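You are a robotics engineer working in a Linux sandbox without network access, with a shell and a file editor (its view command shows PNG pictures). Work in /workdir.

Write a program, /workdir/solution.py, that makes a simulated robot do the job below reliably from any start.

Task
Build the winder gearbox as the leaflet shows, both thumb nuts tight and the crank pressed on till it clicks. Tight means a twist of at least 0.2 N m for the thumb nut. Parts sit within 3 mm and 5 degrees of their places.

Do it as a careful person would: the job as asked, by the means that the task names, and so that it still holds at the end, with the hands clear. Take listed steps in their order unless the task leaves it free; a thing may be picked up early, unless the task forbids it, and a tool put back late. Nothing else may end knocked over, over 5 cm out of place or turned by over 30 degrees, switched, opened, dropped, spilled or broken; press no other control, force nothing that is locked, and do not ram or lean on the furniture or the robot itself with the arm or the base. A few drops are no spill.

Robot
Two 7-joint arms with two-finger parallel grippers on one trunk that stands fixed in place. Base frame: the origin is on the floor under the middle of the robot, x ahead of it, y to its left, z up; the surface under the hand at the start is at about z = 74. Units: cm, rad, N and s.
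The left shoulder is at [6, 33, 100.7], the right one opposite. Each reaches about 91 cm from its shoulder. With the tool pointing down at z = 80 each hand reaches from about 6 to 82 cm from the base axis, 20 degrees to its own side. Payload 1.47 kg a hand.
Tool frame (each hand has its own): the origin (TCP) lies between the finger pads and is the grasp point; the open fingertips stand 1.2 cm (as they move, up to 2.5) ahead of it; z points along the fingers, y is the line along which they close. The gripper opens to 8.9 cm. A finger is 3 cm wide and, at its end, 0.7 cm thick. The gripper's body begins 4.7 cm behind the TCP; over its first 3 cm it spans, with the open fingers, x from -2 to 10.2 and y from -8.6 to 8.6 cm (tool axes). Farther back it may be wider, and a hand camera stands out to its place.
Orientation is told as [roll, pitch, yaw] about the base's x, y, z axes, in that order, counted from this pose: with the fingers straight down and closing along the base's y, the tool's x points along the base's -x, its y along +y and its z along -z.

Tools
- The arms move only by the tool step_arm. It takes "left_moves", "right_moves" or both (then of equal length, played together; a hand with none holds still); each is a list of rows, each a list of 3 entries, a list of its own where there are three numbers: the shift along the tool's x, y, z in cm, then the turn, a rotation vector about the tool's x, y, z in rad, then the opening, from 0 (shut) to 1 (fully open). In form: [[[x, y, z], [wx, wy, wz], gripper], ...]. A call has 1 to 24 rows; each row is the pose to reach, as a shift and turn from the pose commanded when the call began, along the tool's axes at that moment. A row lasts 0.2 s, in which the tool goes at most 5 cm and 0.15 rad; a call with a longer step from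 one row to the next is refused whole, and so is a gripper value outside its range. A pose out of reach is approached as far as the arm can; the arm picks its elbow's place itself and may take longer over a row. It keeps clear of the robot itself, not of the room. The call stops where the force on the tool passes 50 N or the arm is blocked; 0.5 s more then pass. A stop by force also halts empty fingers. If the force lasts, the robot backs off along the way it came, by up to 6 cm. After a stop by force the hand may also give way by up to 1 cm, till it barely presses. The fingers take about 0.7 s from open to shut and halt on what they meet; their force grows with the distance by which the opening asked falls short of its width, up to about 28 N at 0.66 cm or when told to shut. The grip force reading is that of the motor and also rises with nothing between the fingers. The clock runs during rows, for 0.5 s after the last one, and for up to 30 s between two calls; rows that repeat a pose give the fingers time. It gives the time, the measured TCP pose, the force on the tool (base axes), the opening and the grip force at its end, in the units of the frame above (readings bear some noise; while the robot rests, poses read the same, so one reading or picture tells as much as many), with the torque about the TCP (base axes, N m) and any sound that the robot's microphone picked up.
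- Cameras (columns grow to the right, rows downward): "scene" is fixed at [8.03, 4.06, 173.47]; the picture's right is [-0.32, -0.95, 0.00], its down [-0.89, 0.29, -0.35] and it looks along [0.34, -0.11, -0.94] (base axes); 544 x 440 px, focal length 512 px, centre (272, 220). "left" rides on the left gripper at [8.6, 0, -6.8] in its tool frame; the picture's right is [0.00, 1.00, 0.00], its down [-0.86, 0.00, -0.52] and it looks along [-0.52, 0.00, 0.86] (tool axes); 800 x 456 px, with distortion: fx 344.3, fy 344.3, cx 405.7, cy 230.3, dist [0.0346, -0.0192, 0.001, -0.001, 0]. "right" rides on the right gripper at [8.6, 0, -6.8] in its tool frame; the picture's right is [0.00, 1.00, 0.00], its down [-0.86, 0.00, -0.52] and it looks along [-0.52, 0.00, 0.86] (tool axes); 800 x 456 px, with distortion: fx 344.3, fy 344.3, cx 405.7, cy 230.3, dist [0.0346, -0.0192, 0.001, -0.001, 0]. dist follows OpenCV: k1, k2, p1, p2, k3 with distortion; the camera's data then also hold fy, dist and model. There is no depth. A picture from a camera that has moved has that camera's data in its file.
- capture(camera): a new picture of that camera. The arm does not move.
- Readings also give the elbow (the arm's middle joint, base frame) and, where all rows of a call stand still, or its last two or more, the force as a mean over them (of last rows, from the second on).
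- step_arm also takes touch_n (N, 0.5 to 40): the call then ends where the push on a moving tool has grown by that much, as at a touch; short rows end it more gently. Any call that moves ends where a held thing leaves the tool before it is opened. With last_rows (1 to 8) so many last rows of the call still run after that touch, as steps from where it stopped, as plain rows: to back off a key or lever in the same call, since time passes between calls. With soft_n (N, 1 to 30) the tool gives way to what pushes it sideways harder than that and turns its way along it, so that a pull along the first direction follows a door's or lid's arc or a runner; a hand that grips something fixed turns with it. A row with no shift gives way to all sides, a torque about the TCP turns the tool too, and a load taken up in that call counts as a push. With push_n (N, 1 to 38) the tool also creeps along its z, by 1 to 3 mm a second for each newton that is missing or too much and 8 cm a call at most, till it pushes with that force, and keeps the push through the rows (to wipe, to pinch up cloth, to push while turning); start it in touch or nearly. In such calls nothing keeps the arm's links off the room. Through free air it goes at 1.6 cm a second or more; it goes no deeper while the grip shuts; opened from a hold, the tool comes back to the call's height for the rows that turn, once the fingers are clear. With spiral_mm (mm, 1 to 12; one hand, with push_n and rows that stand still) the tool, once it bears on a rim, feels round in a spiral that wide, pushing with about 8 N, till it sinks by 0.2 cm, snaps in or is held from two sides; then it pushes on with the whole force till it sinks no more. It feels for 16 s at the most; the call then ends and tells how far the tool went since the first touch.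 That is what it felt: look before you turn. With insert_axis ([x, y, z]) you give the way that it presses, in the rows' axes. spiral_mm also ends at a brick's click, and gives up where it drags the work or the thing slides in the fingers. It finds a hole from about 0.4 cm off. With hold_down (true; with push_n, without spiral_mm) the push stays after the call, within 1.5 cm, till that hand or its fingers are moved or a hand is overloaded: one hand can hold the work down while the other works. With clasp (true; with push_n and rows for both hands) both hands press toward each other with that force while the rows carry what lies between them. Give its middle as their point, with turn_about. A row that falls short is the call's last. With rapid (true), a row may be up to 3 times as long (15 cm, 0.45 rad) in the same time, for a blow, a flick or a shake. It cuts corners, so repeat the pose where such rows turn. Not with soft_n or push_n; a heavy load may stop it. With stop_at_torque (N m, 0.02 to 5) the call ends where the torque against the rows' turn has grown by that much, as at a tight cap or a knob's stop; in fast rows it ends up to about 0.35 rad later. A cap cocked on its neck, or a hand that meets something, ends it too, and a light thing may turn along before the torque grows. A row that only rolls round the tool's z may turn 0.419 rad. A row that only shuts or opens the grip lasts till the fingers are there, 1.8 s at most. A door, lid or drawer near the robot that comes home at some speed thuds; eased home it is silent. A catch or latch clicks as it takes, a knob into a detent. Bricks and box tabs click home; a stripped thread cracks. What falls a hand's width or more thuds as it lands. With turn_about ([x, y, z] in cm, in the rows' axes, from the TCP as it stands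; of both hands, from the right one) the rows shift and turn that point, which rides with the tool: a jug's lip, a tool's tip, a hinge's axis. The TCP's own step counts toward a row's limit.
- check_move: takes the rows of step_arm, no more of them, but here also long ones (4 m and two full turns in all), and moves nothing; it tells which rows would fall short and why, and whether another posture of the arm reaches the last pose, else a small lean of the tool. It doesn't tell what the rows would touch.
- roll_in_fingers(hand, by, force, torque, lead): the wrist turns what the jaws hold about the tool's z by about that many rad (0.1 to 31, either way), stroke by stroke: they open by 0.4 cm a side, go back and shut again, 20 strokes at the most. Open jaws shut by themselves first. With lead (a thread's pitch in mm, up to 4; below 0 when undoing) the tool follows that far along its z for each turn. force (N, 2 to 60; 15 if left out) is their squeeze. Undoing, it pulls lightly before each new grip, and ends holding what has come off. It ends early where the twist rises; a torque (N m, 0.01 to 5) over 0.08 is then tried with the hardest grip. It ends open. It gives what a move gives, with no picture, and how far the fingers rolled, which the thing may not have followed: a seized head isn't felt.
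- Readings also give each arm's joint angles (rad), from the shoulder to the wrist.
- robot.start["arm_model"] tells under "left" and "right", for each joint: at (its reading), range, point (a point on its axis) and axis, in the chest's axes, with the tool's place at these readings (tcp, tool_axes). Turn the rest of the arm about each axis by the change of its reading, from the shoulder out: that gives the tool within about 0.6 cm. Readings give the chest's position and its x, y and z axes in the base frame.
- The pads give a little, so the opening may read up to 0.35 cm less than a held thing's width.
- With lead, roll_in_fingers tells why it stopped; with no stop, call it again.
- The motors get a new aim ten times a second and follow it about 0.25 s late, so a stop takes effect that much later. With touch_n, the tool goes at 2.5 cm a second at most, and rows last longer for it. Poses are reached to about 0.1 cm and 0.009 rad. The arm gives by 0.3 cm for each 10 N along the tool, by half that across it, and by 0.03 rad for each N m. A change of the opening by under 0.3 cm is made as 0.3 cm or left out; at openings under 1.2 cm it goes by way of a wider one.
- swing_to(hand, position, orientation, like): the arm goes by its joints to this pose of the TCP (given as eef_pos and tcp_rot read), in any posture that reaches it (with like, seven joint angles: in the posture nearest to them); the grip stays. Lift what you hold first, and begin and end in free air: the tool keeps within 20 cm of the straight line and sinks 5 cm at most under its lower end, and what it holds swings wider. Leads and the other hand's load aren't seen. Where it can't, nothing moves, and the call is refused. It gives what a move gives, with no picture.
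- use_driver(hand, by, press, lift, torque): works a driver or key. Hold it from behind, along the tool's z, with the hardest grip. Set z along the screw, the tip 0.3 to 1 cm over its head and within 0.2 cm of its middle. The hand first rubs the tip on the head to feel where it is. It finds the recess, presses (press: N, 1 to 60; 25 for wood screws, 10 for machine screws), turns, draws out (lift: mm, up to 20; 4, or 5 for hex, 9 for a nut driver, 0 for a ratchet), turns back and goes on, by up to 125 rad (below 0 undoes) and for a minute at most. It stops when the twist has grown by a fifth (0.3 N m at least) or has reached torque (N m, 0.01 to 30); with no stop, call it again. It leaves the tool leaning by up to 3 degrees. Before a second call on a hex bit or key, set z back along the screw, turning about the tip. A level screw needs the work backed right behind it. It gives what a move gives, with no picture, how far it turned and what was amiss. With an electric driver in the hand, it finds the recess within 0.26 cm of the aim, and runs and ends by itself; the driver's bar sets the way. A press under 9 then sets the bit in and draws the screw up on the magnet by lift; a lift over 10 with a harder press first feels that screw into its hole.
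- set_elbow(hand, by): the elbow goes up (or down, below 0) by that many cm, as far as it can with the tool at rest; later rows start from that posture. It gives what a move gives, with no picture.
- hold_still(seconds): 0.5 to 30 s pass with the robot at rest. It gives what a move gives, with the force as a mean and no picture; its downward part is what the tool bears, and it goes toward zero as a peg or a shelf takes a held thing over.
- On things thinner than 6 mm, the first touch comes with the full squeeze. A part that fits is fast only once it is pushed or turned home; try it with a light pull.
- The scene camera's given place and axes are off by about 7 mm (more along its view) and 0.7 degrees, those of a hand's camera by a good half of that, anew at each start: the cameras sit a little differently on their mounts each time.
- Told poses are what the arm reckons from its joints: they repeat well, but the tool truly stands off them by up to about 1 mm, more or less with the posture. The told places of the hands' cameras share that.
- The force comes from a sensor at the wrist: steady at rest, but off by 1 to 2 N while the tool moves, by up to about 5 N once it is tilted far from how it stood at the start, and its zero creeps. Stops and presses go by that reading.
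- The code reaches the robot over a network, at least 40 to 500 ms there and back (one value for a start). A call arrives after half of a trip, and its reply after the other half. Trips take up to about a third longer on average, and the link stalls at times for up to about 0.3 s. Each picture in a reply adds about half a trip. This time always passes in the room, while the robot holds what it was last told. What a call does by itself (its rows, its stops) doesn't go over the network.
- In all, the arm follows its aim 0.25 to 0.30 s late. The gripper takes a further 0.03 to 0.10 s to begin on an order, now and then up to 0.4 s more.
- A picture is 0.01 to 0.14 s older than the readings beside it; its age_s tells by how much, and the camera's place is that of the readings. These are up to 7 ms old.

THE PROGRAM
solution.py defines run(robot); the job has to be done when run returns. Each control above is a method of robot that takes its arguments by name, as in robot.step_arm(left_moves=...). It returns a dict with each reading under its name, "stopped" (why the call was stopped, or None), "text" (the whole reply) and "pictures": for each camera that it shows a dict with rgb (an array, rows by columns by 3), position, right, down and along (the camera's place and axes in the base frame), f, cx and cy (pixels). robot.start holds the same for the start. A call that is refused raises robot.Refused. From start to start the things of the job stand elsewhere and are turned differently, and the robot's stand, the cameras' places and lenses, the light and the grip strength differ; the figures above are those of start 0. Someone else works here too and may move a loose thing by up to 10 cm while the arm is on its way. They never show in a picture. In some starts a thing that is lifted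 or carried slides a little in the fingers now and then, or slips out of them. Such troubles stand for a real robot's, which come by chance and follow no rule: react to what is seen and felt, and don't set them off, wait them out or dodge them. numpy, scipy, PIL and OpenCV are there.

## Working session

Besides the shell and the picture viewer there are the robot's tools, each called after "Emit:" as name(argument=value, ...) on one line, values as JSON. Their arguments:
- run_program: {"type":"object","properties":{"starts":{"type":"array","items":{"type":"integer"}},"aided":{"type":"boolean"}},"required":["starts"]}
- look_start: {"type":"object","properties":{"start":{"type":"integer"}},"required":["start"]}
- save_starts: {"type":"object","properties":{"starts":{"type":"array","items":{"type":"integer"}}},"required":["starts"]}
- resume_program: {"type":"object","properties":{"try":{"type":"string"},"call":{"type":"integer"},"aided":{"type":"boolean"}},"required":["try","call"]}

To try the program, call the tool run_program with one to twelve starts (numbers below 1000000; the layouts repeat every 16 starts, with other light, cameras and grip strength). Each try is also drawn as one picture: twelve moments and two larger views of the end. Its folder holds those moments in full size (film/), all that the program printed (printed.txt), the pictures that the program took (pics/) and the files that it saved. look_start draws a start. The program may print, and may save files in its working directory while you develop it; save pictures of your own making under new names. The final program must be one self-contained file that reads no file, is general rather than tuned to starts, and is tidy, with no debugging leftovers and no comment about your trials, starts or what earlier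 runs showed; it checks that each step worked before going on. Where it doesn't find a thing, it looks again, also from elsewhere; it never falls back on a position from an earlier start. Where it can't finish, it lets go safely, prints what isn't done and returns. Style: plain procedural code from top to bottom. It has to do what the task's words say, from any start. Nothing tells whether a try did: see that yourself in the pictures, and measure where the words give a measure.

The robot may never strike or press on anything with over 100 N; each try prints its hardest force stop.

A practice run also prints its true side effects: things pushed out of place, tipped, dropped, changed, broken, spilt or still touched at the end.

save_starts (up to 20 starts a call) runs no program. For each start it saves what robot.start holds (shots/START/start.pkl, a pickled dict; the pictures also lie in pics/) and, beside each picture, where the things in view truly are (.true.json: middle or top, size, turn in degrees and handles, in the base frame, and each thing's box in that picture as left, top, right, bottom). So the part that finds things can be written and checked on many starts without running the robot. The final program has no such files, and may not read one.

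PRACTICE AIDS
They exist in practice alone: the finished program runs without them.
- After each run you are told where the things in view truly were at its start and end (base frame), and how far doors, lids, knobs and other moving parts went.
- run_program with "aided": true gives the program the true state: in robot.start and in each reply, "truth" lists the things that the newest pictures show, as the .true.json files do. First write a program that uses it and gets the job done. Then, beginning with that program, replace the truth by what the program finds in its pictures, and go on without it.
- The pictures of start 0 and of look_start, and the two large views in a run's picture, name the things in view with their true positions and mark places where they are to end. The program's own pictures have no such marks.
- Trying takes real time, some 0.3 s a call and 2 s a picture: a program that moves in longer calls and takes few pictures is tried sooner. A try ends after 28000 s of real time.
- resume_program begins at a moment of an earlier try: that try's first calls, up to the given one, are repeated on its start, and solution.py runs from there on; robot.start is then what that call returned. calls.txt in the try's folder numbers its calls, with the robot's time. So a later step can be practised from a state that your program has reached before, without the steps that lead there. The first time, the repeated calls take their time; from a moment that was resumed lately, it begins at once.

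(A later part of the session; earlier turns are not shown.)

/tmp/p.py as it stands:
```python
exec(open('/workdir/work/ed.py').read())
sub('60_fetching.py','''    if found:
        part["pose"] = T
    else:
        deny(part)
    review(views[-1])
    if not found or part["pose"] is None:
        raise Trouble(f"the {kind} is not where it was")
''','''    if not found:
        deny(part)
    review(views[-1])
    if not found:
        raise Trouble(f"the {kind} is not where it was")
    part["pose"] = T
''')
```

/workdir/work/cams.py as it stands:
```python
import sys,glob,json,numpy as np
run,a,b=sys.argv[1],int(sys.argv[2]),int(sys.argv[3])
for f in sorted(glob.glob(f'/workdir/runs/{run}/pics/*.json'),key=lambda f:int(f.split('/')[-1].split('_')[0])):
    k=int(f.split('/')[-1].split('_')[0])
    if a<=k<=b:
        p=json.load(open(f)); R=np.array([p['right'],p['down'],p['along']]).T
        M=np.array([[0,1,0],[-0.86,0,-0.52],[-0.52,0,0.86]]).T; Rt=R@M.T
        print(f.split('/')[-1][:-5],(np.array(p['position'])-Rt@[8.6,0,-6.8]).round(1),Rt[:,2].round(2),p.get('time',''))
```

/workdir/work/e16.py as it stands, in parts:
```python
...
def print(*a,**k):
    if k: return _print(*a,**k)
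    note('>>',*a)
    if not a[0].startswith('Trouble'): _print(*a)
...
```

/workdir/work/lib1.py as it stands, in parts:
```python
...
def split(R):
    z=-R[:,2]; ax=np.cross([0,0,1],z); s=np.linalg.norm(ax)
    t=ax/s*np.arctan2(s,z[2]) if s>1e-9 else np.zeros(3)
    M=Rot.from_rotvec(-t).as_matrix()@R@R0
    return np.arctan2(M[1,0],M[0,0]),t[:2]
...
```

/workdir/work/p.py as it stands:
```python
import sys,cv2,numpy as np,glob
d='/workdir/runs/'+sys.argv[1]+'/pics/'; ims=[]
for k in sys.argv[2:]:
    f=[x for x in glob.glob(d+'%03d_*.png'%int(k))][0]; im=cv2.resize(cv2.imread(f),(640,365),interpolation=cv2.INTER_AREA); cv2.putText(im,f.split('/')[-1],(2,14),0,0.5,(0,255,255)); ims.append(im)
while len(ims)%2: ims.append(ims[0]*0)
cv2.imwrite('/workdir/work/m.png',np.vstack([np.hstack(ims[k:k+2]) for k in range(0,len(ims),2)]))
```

```bash
cd /workdir; python - <<'EOF'
import glob,re
for f in sorted(glob.glob('runs/04[2-9]*/log.txt')+glob.glob('runs/051*/log.txt')):
    t=open(f).read()
    for blk in re.split(r'\nFIT ',t)[1:]:
        if blk.startswith('thumb'):
            r=[l for l in blk.split('\n') if ' roll ' in l]
            if len(r)>=3:
                print(f)
                for l in r: print('   ',re.sub(r"\{'by.*?\}",'',l)[:260])
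EOF
ls runs/050_start440/pics | head -12; ls runs/050_start440/pics | tail -5
```

```text
runs/042_start327/log.txt
      #532 1062s roll r [68.61, -3.87, 83.43] [0.007, -0.01, 0.545] F [0.5, 0.5, 0.7] Mz 0.06 w 4.1   fingers rolled: 18.85 | strokes: 7 q [ 0.679  0.981 -0.466  1.021  0.419  1.215  2.854]
      #533 1123s roll r [68.62, -3.76, 83.45] [0.0, -0.009, 0.71] F [0.6, 0.5, 0.9] Mz 0.06 w 4.1   fingers rolled: 15.533 | strokes: 6 q [ 0.637  0.967 -0.38   1.018  0.335  1.204  2.723]
      #543 1195s roll r [68.5, -3.78, 83.88] [0.005, -0.01, 0.705] F [0.8, 0.6, 0.9] Mz 0.05 w 4.1   fingers rolled: 15.708 | strokes: 6 q [ 0.628  0.953 -0.36   1.026  0.323  1.203  2.733]
      #544 1255s roll r [68.62, -3.71, 83.92] [-0.004, -0.012, 0.698] F [1.2, 0.8, 1.2] Mz 0.05 w 4.1   fingers rolled: 15.708 | strokes: 6 q [ 0.634  0.956 -0.367  1.023  0.321  1.201  2.744]
      #554 1327s roll r [68.52, -3.8, 84.02] [0.009, -0.016, 0.693] F [1.0, 1.0, 1.2] Mz 0.06 w 4.1   fingers rolled: 15.708 | strokes: 6 q [ 0.627  0.946 -0.356  1.035  0.323  1.197  2.742]
      #555 1387s roll r [68.58, -3.86, 84.11] [0.002, -0.016, 0.684] F [1.0, 0.9, 1.0] Mz 0.06 w 4.1   fingers rolled: 15.708 | strokes: 6 q [ 0.632  0.946 -0.365  1.033  0.323  1.197  2.751]
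runs/042_start327/log.txt
      #584 1500s roll r [68.57, -3.86, 83.63] [-0.009, -0.001, 0.541] F [0.8, 0.8, 1.1] Mz 0.07 w 4.14   fingers rolled: 18.85 | strokes: 7 q [ 0.682  0.988 -0.469  1.004  0.403  1.23   2.869]
      #585 1560s roll r [68.54, -3.84, 83.8] [-0.011, 0.007, 0.703] F [0.5, 0.9, 1.1] Mz 0.07 w 4.1   fingers rolled: 15.533 | strokes: 6 q [ 0.637  0.976 -0.382  0.993  0.321  1.229  2.742]
      #595 1632s roll r [68.49, -3.8, 83.92] [0.009, -0.011, 0.691] F [0.4, 0.7, 1.2] Mz 0.06 w 4.14   fingers rolled: 15.708 | strokes: 6 q [ 0.628  0.953 -0.361  1.025  0.326  1.206  2.745]
      #596 1694s roll r [68.54, -3.78, 83.8] [0.012, -0.017, 0.686] F [0.7, 0.7, 1.2] Mz 0.05 w 4.14   fingers rolled: 15.708 | strokes: 6 q [ 0.627  0.951 -0.361  1.033  0.332  1.196  2.745]
      #606 1765s roll r [68.56, -3.71, 84.0] [-0.007, 0.003, 0.686] F [0.8, 0.6, 1.1] Mz 0.05 w 4.1   fingers rolled: 15.708 | strokes: 6 q [ 0.63   0.97  -0.367  0.99   0.311  1.23   2.765]
      #607 1826s roll r [68.44, -3.79, 83.99] [-0.004, 0.005, 0.67] F [0.7, 0.6, 1.0] Mz 0.04 w 4.1   fingers rolled: 15.708 | strokes: 6 q [ 0.63   0.969 -0.368  0.995  0.314  1.232  2.777]
runs/042_start327/log.txt
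      #636 1940s roll r [68.48, -3.77, 83.65] [0.005, -0.004, 0.541] F [0.8, 0.8, 1.3] Mz 0.04 w 4.1   fingers rolled: 18.85 | strokes: 7 q [ 0.679  0.983 -0.466  1.011  0.414  1.227  2.861]
      #637 2000s roll r [68.5, -3.75, 83.7] [0.007, -0.014, 0.71] F [0.8, 1.1, 1.0] Mz 0.04 w 4.1   fingers rolled: 15.533 | strokes: 6 q [ 0.635  0.955 -0.372  1.033  0.335  1.196  2.721]
      #647 2071s roll r [68.5, -3.78, 83.98] [-0.005, 0.009, 0.696] F [0.8, 1.1, 1.0] Mz 0.04 w 4.1   fingers rolled: 15.708 | strokes: 6 q [ 0.63   0.974 -0.37   0.984  0.314  1.239  2.754]
      #648 2132s roll r [68.5, -3.69, 84.13] [-0.009, 0.007, 0.698] F [0.8, 1.1, 1.0] Mz 0.04 w 4.1   fingers rolled: 15.708 | strokes: 6 q [ 0.63   0.97  -0.365  0.986  0.305  1.236  2.756]
      #658 2204s roll r [68.52, -3.68, 83.83] [-0.004, 0.007, 0.695] F [0.9, 1.2, 1.1] Mz 0.04 w 4.1   fingers rolled: 15.708 | strokes: 6 q [ 0.628  0.976 -0.365  0.984  0.312  1.236  2.756]
      #659 2265s roll r [68.43, -3.75, 83.97] [-0.005, -0.009, 0.682] F [0.9, 1.3, 1.2] Mz 0.04 w 4.1   fingers rolled: 15.708 | strokes: 6 q [ 0.635  0.949 -0.365  1.031  0.312  1.201  2.761]
runs/042_start424/log.txt
      #379 816s roll r [58.6, 1.2, 83.74] [0.007, 0.0, 0.538] F [0.2, 0.1, 0.1] Mz 0.01 w 4.15   fingers rolled: 18.85 | strokes: 7 q [ 0.937  0.724 -0.489  1.47   0.377  1.04   2.964]
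      #380 895s roll r [58.58, 1.22, 83.7] [-0.004, 0.007, -2.283] F [0.1, 0.0, -0.1] Mz 0.01 w 4.15   fingers rolled: 8.151 | strokes: 9 q [ 0.6    0.66  -0.033  1.491  0.031  0.986 -0.302]
      #390 934s roll r [58.55, 1.21, 83.89] [0.007, 0.0, 2.356] F [-0.1, 0.1, -0.2] Mz 0.02 w 4.15  the twist at the wrist rose to the torque asked for fingers rolled: 4.712 | strokes: 4 q [ 0.754  0.681 -0.234  1.47   0.169  1.019  1.265]
runs/046_start327/log.txt
      #533 1065s roll r [68.6, -3.83, 83.85] [0.014, -0.007, 0.538] F [0.4, 0.6, 0.7] Mz 0.06 w 4.14   fingers rolled: 18.85 | strokes: 7 q [ 0.67   0.979 -0.457  1.007  0.414  1.23   2.862]
      #534 1140s roll r [68.78, -3.56, 84.01] [-0.005, -0.007, 1.904] F [0.6, 0.5, 0.9] Mz 0.06 w 6.23  it turns too hard, or the strokes slip, at about 0.27 N m fingers rolled: 8.343 | strokes: 8 q [ 0.766  1.052 -0.686  0.962  0.616  1.295  1.431]
      #535 1190s roll r [68.67, -3.51, 83.95] [-0.012, 0.002, 2.634] F [0.8, 0.7, 1.1] Mz 0.05 w 4.1  the twist at the wrist rose to the torque asked for fingers rolled: 5.149 | strokes: 6 q [ 0.866  1.134 -0.944  0.965  0.855  1.365  0.627]
000_left.json
000_left.png
000_right.json
000_right.png
000_scene.json
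000_scene.png
007_right.json
007_right.png
011_right.json
011_right.png
013_right.json
013_right.png
609_right.png
612_left.json
612_left.png
621_left.json
621_left.png
```

```bash
cd /workdir; cat runs/*/log.txt | grep " roll " | sed -E "s/.*\} *//; s/fingers rolled.*//" | sort | uniq -c | sort -rn | head; ls runs/050_start440/pics/*.png | sed 's/.*\///; s/.png//' | tail -48 | tr '\n' ' '; python work/cams.py 050_start440 480 630
```

```text
    169 
    147 the twist at the wrist rose to the torque asked for 
      1 the twist at the wrist rose to the torque asked for hardest press of base, trunk or arm so far: 78 N | stops so far: 6 | 
      1 it turns too hard, or the strokes slip, at about 0.27 N m 
      1 hardest press of base, trunk or arm so far: 78 N | stops so far: 6 | 
337_right 339_right 348_right 362_right 364_right 372_right 387_right 389_right 398_right 412_right 414_right 421_right 445_right 447_right 454_right 492_left 494_left 499_left 503_left 506_right 516_right 519_right 521_right 524_right 526_right 532_right 534_right 537_right 539_right 541_right 545_left 547_left 554_left 556_left 565_right 567_right 573_right 575_right 582_right 590_right 592_right 596_right 599_right 601_right 606_right 609_right 612_left 621_left 492_left [68.8 29.7 87.7] [-0.  0. -1.] 
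494_left [68.8 29.6 80.1] [-0.    0.   -1.01] 
499_left [68.8 29.6 85.3] [-0.    0.   -1.01] 
503_left [ 50.  -10.   84.9] [ 0.22 -0.41 -0.89] 
506_right [ 48.1 -16.3  86. ] [-0.42  0.78 -0.48] 
516_right [51.3 -3.7 92.9] [ 0.  0. -1.] 
519_right [ 39.  -11.7  93.2] [ 0.51  0.33 -0.8 ] 
521_right [51.3 -3.7 93. ] [ 0. -0. -1.] 
524_right [51.3  1.4 87.9] [-0.    0.   -1.01] 
526_right [51.3  1.3 79.9] [ 0.  0. -1.] 
532_right [53.5 -3.5 88.9] [ 0.    0.   -1.01] 
534_right [53.4 -3.5 80.7] [ 0.  0. -1.] 
537_right [52.5 -0.5 92.9] [ 0.    0.   -1.01] 
539_right [ 56.  -14.6  93.2] [-0.15  0.59 -0.8 ] 
541_right [52.5 -0.4 92.9] [ 0.   -0.   -1.01] 
545_left [51.1  1.3 87.9] [ 0. -0. -1.] 
547_left [51.3  1.4 80. ] [ 0.   -0.   -1.01] 
554_left [50.3 -2.8 88.1] [ 0.24 -0.06 -0.97] 
556_left [51.9 -3.3 80.5] [ 0.23 -0.07 -0.97] 
565_right [50.9  1.4 87.6] [ 0.  0. -1.] 
567_right [50.9  1.2 80.9] [ 0.  0. -1.] 
573_right [53.5 -3.8 88.9] [ 0.  0. -1.] 
575_right [53.4 -3.8 80.9] [-0.    0.   -1.01] 
582_right [ 47.5 -23.4  80.8] [-0.02 -0.   -1.  ] 
590_right [35.8 -7.5 93.2] [ 0.4  -0.46 -0.8 ] 
592_right [ 45.5 -18.4  92.9] [-0.  0. -1.] 
596_right [ 45.4 -18.5  93. ] [ 0. -0. -1.] 
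599_right [ 47.9 -23.3  87.7] [ 0.  0. -1.] 
601_right [ 47.9 -23.3  80.1] [ 0.  0. -1.] 
606_right [ 47.8 -23.3  85.3] [ 0.  0. -1.] 
609_right [42.1 10.1 85. ] [ 0.22  0.42 -0.89] 
612_left [40.2 16.6 85.7] [-0.43 -0.77 -0.48] 
621_left [51.4 -2.9 87.3] [ 0.  0. -1.] 
```

```bash
cd /workdir; python work/p.py 050_start440 526 534 547 556 567 575
```

```text
(no output)
```

View /workdir/work/m.png

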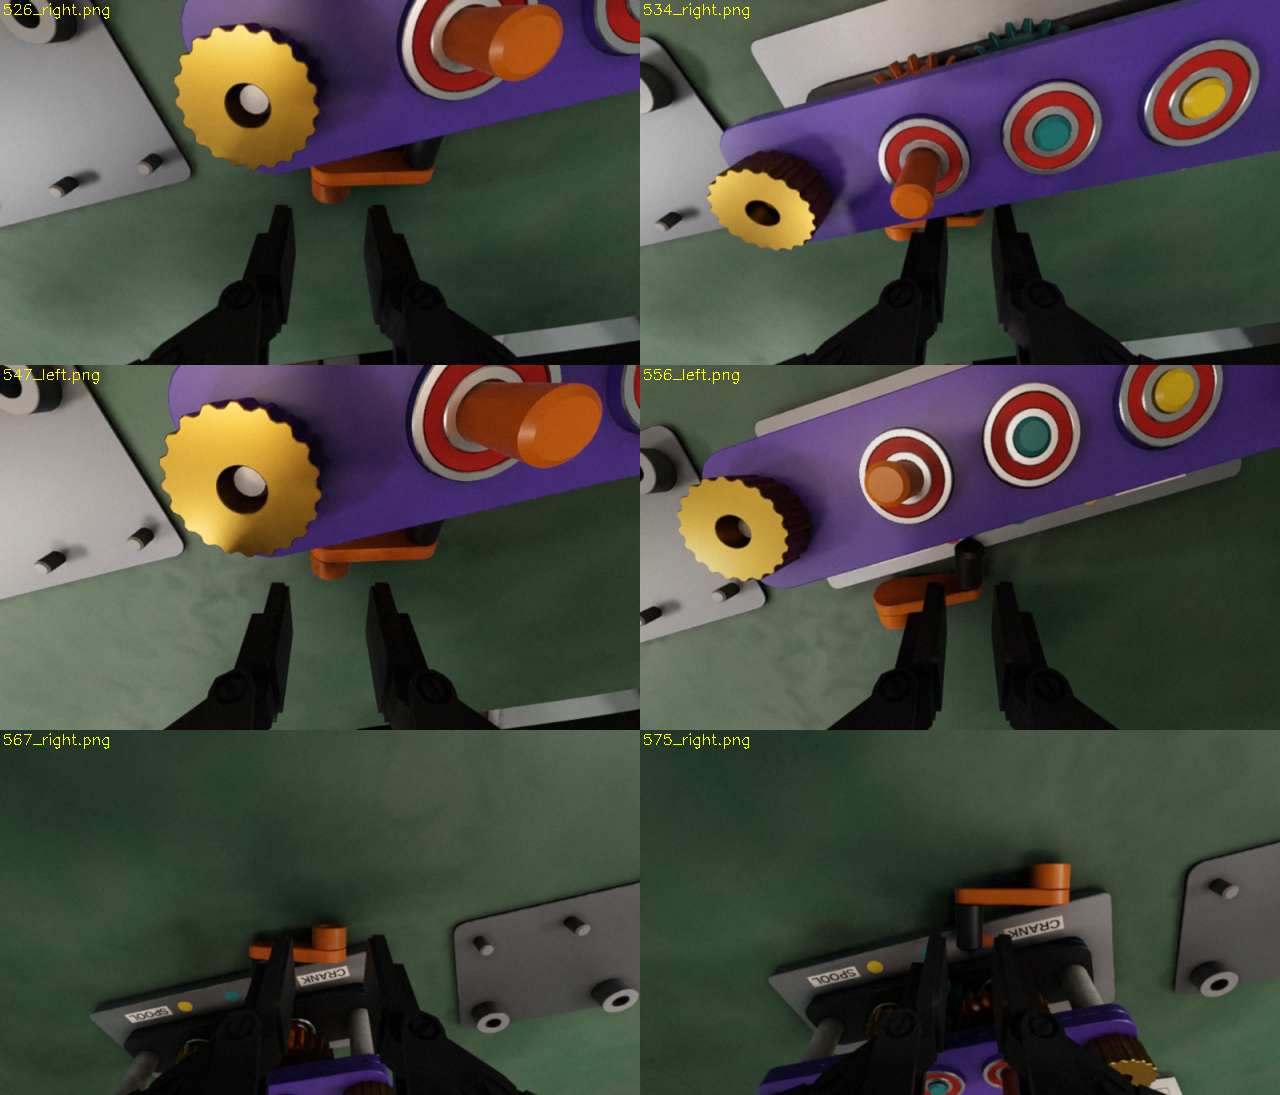

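```bash
cd /workdir; python work/cams.py 050_start442 380 630; echo; python work/cams.py 050_start447 180 330
```

```text
387_right [ 46.4 -15.3  87.2] [ 0.  0. -1.] 
410_right [ 47.1 -23.1  87.8] [ 0. -0. -1.] 
412_right [ 47.2 -23.1  79.2] [-0. -0. -1.] 
419_right [46.5  1.2 87.1] [-0. -0. -1.] 
443_left [51.7 20.9 87.8] [ 0. -0. -1.] 
445_left [51.8 21.  80.2] [ 0. -0. -1.] 
451_left [55.8 24.  87.9] [ 0. -0. -1.] 
453_left [55.8 24.1 80.2] [ 0.    0.   -1.01] 
460_left [43.   7.7 79.6] [-0.01 -0.05 -1.  ] 
472_right [38.8  4.6 87.7] [ 0. -0. -1.] 
474_right [38.8  4.5 79.6] [ 0.   -0.   -1.01] 
479_right [38.8  4.5 85. ] [ 0. -0. -1.] 
482_right [ 42. -10.  85.] [-0.34  0.63 -0.71] 
485_left [44.  -3.9 87.2] [ 0.35 -0.62 -0.71] 
495_left [46.7 -2.9 87.4] [ 0.01  0.   -1.  ] 

184_left [55.3 29.  92.2] [-0.   -0.   -1.01] 
187_left [55.4 29.  84. ] [-0.   -0.   -1.01] 
193_left [56.5 -6.8 91.5] [-0. -0. -1.] 
208_left [43.2  9.6 92.5] [ 0. -0. -1.] 
210_left [43.1  9.5 85.8] [-0.    0.   -1.01] 
216_left [56.4 -3.3 91.7] [-0. -0. -1.] 
232_left [72.7  4.4 89.3] [ 0.04 -0.14 -0.99] 
234_left [72.8  3.4 81.9] [ 0.04 -0.14 -0.99] 
241_left [44.1  0.3 81.4] [-0.11 -0.11 -0.99] 
254_right [44.  -0.  89.4] [ 0.   -0.   -1.01] 
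256_right [43.8 -0.1 81.9] [ 0. -0. -1.] 
263_right [ 56.4 -15.2  88.9] [ 0.  0. -1.] 
273_left [80.5 19.8 88.1] [ 0.31 -0.31 -0.91] 
275_left [82.7 17.3 81.4] [ 0.31 -0.31 -0.91] 
282_left [44.7  0.7 81.2] [-0.31 -0.31 -0.91] 
292_left [43.9  0.  89.4] [-0. -0. -1.] 
294_left [43.9  0.  81.9] [-0.   -0.   -1.01] 
300_left [56.4  1.3 88.9] [-0.  0. -1.] 
309_left [52.7 15.3 87.4] [-0. -0. -1.] 
311_left [52.8 15.2 78.7] [-0. -0. -1.] 
320_right [53.3 -5.7 92.9] [-0. -0. -1.] 
322_right [ 40.6 -13.   93.2] [ 0.52  0.3  -0.8 ] 
324_right [53.3 -5.7 93. ] [ 0.   -0.   -1.01] 
327_right [ 50.7 -15.9  87.4] [-0. -0. -1.] 
329_right [ 50.8 -15.9  78.7] [-0. -0. -1.] 
```

```bash
cd /workdir; python - <<'EOF'
import cv2,glob,numpy as np
def im(run,k):
    f=glob.glob(f'/workdir/runs/{run}/pics/{k:03d}_*.png')[0]; i=cv2.resize(cv2.imread(f),(560,320),interpolation=cv2.INTER_AREA); cv2.putText(i,run[-3:]+' '+f.split('/')[-1],(2,14),0,0.5,(0,255,255)); return i
I=[im('050_start442',k) for k in (443,445,451,453)]
cv2.imwrite('work/m.png',np.vstack([np.hstack(I[k:k+2]) for k in (0,2)]))
EOF
python work/cams.py 050_start447 330 480
```

```text
337_right [43.9 -6.9 79.5] [-0. -0. -1.] 
345_right [49.8 -6.3 93. ] [-0.  0. -1.] 
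347_right [ 52.4 -20.7  93.3] [-0.11  0.6  -0.8 ] 
349_right [49.8 -6.3 92.9] [ 0.  0. -1.] 
353_left [49.8 -6.3 96.9] [-0.  0. -1.] 
357_left [49.8 -6.3 96.9] [ 0.  0. -1.] 
359_left [37.1  5.1 96.4] [ 0.45 -0.41 -0.8 ] 
363_right [49.8 -6.3 86.9] [-0. -0. -1.] 
366_right [ 40.5 -12.   88.5] [ 0.52  0.32 -0.8 ] 
368_right [49.8 -6.3 87. ] [-0.    0.   -1.01] 
371_right [44.   0.1 87.5] [-0.  0. -1.] 
374_right [43.8  0.1 78.7] [-0.    0.   -1.01] 
377_right [43.7 -0.2 93. ] [-0.   -0.   -1.01] 
379_right [ 48.7 -14.   93.3] [-0.2   0.57 -0.8 ] 
381_right [43.7 -0.2 93. ] [-0. -0. -1.] 
385_left [49.5 15.7 96.4] [-0.21 -0.57 -0.8 ] 
387_left [43.7 -0.3 97. ] [-0. -0. -1.] 
390_left [43.7 -0.3 96.9] [-0.   -0.   -1.01] 
394_left [51.3 -0.4 88.2] [-0.58 -0.09 -0.82] 
398_right [43.9 -1.8 92.9] [ 0.  0. -1.] 
400_right [ 48.5 -15.6  93.2] [-0.19  0.57 -0.8 ] 
402_right [43.9 -1.7 93. ] [ 0. -0. -1.] 
406_left [43.9 -1.8 96.9] [-0.   -0.   -1.01] 
408_left [31.3  9.8 96.3] [ 0.45 -0.41 -0.8 ] 
411_left [43.8 -1.8 96.9] [-0. -0. -1.] 
414_left [42.9  6.4 87.9] [ 0.07  0.04 -1.  ] 
416_left [43.3  7.3 81. ] [ 0.07 -0.   -1.  ] 
423_left [44.   6.7 79.7] [ 0.    0.15 -0.99] 
432_left [43.9 -0.  87.4] [-0.  0. -1.] 
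437_right [44.  -0.2 93. ] [-0.  0. -1.] 
439_right [ 48.8 -14.   93.2] [-0.2   0.57 -0.8 ] 
441_right [44.  -0.2 93. ] [-0. -0. -1.] 
445_left [44.  -0.1 96.9] [ 0.    0.   -1.01] 
447_left [31.1 10.9 96.4] [ 0.46 -0.4  -0.8 ] 
449_left [43.9 -0.3 96.9] [-0. -0. -1.] 
452_left [42.8  1.3 88.3] [ 0.1  -0.11 -0.99] 
454_left [43.8  0.3 79.6] [ 0.08 -0.1  -1.  ] 
461_left [52.9 -7.  86.8] [ 0. -0. -1.] 
476_right [ 55.4 -30.5  87.7] [-0.   -0.   -1.01] 
479_right [ 55.4 -30.5  78.7] [-0. -0. -1.] 
```

View /workdir/work/m.png

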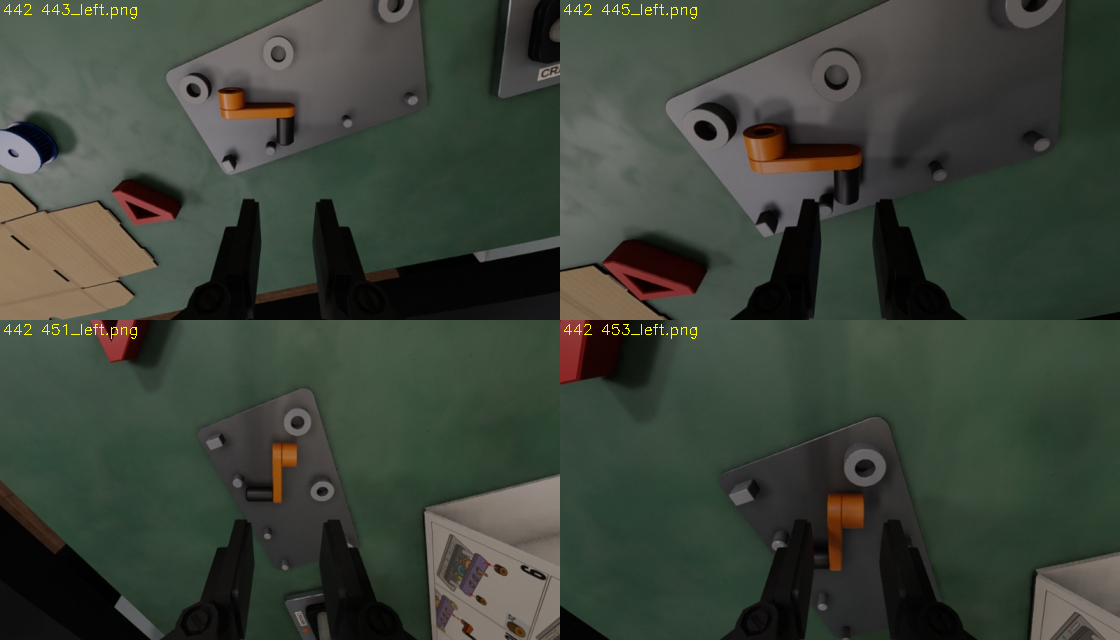

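```bash
cd /workdir; cat > work/p3.py <<'EOF'
import sys,cv2,numpy as np,glob
d='/workdir/runs/'+sys.argv[1]+'/pics/'; ims=[]
for k in sys.argv[2:]:
    f=[x for x in glob.glob(d+'%03d_*.png'%int(k))][0]; im=cv2.resize(cv2.imread(f),(440,251),interpolation=cv2.INTER_AREA); cv2.putText(im,f.split('/')[-1],(2,14),0,0.5,(0,255,255)); ims.append(im)
while len(ims)%3: ims.append(ims[0]*0)
cv2.imwrite('/workdir/work/m.png',np.vstack([np.hstack(ims[k:k+3]) for k in range(0,len(ims),3)]))
EOF
python work/p3.py 050_start447 311 320 329 337 345 371 374 377 394 414 416 423 432 437 454
```

```text
(no output)
```

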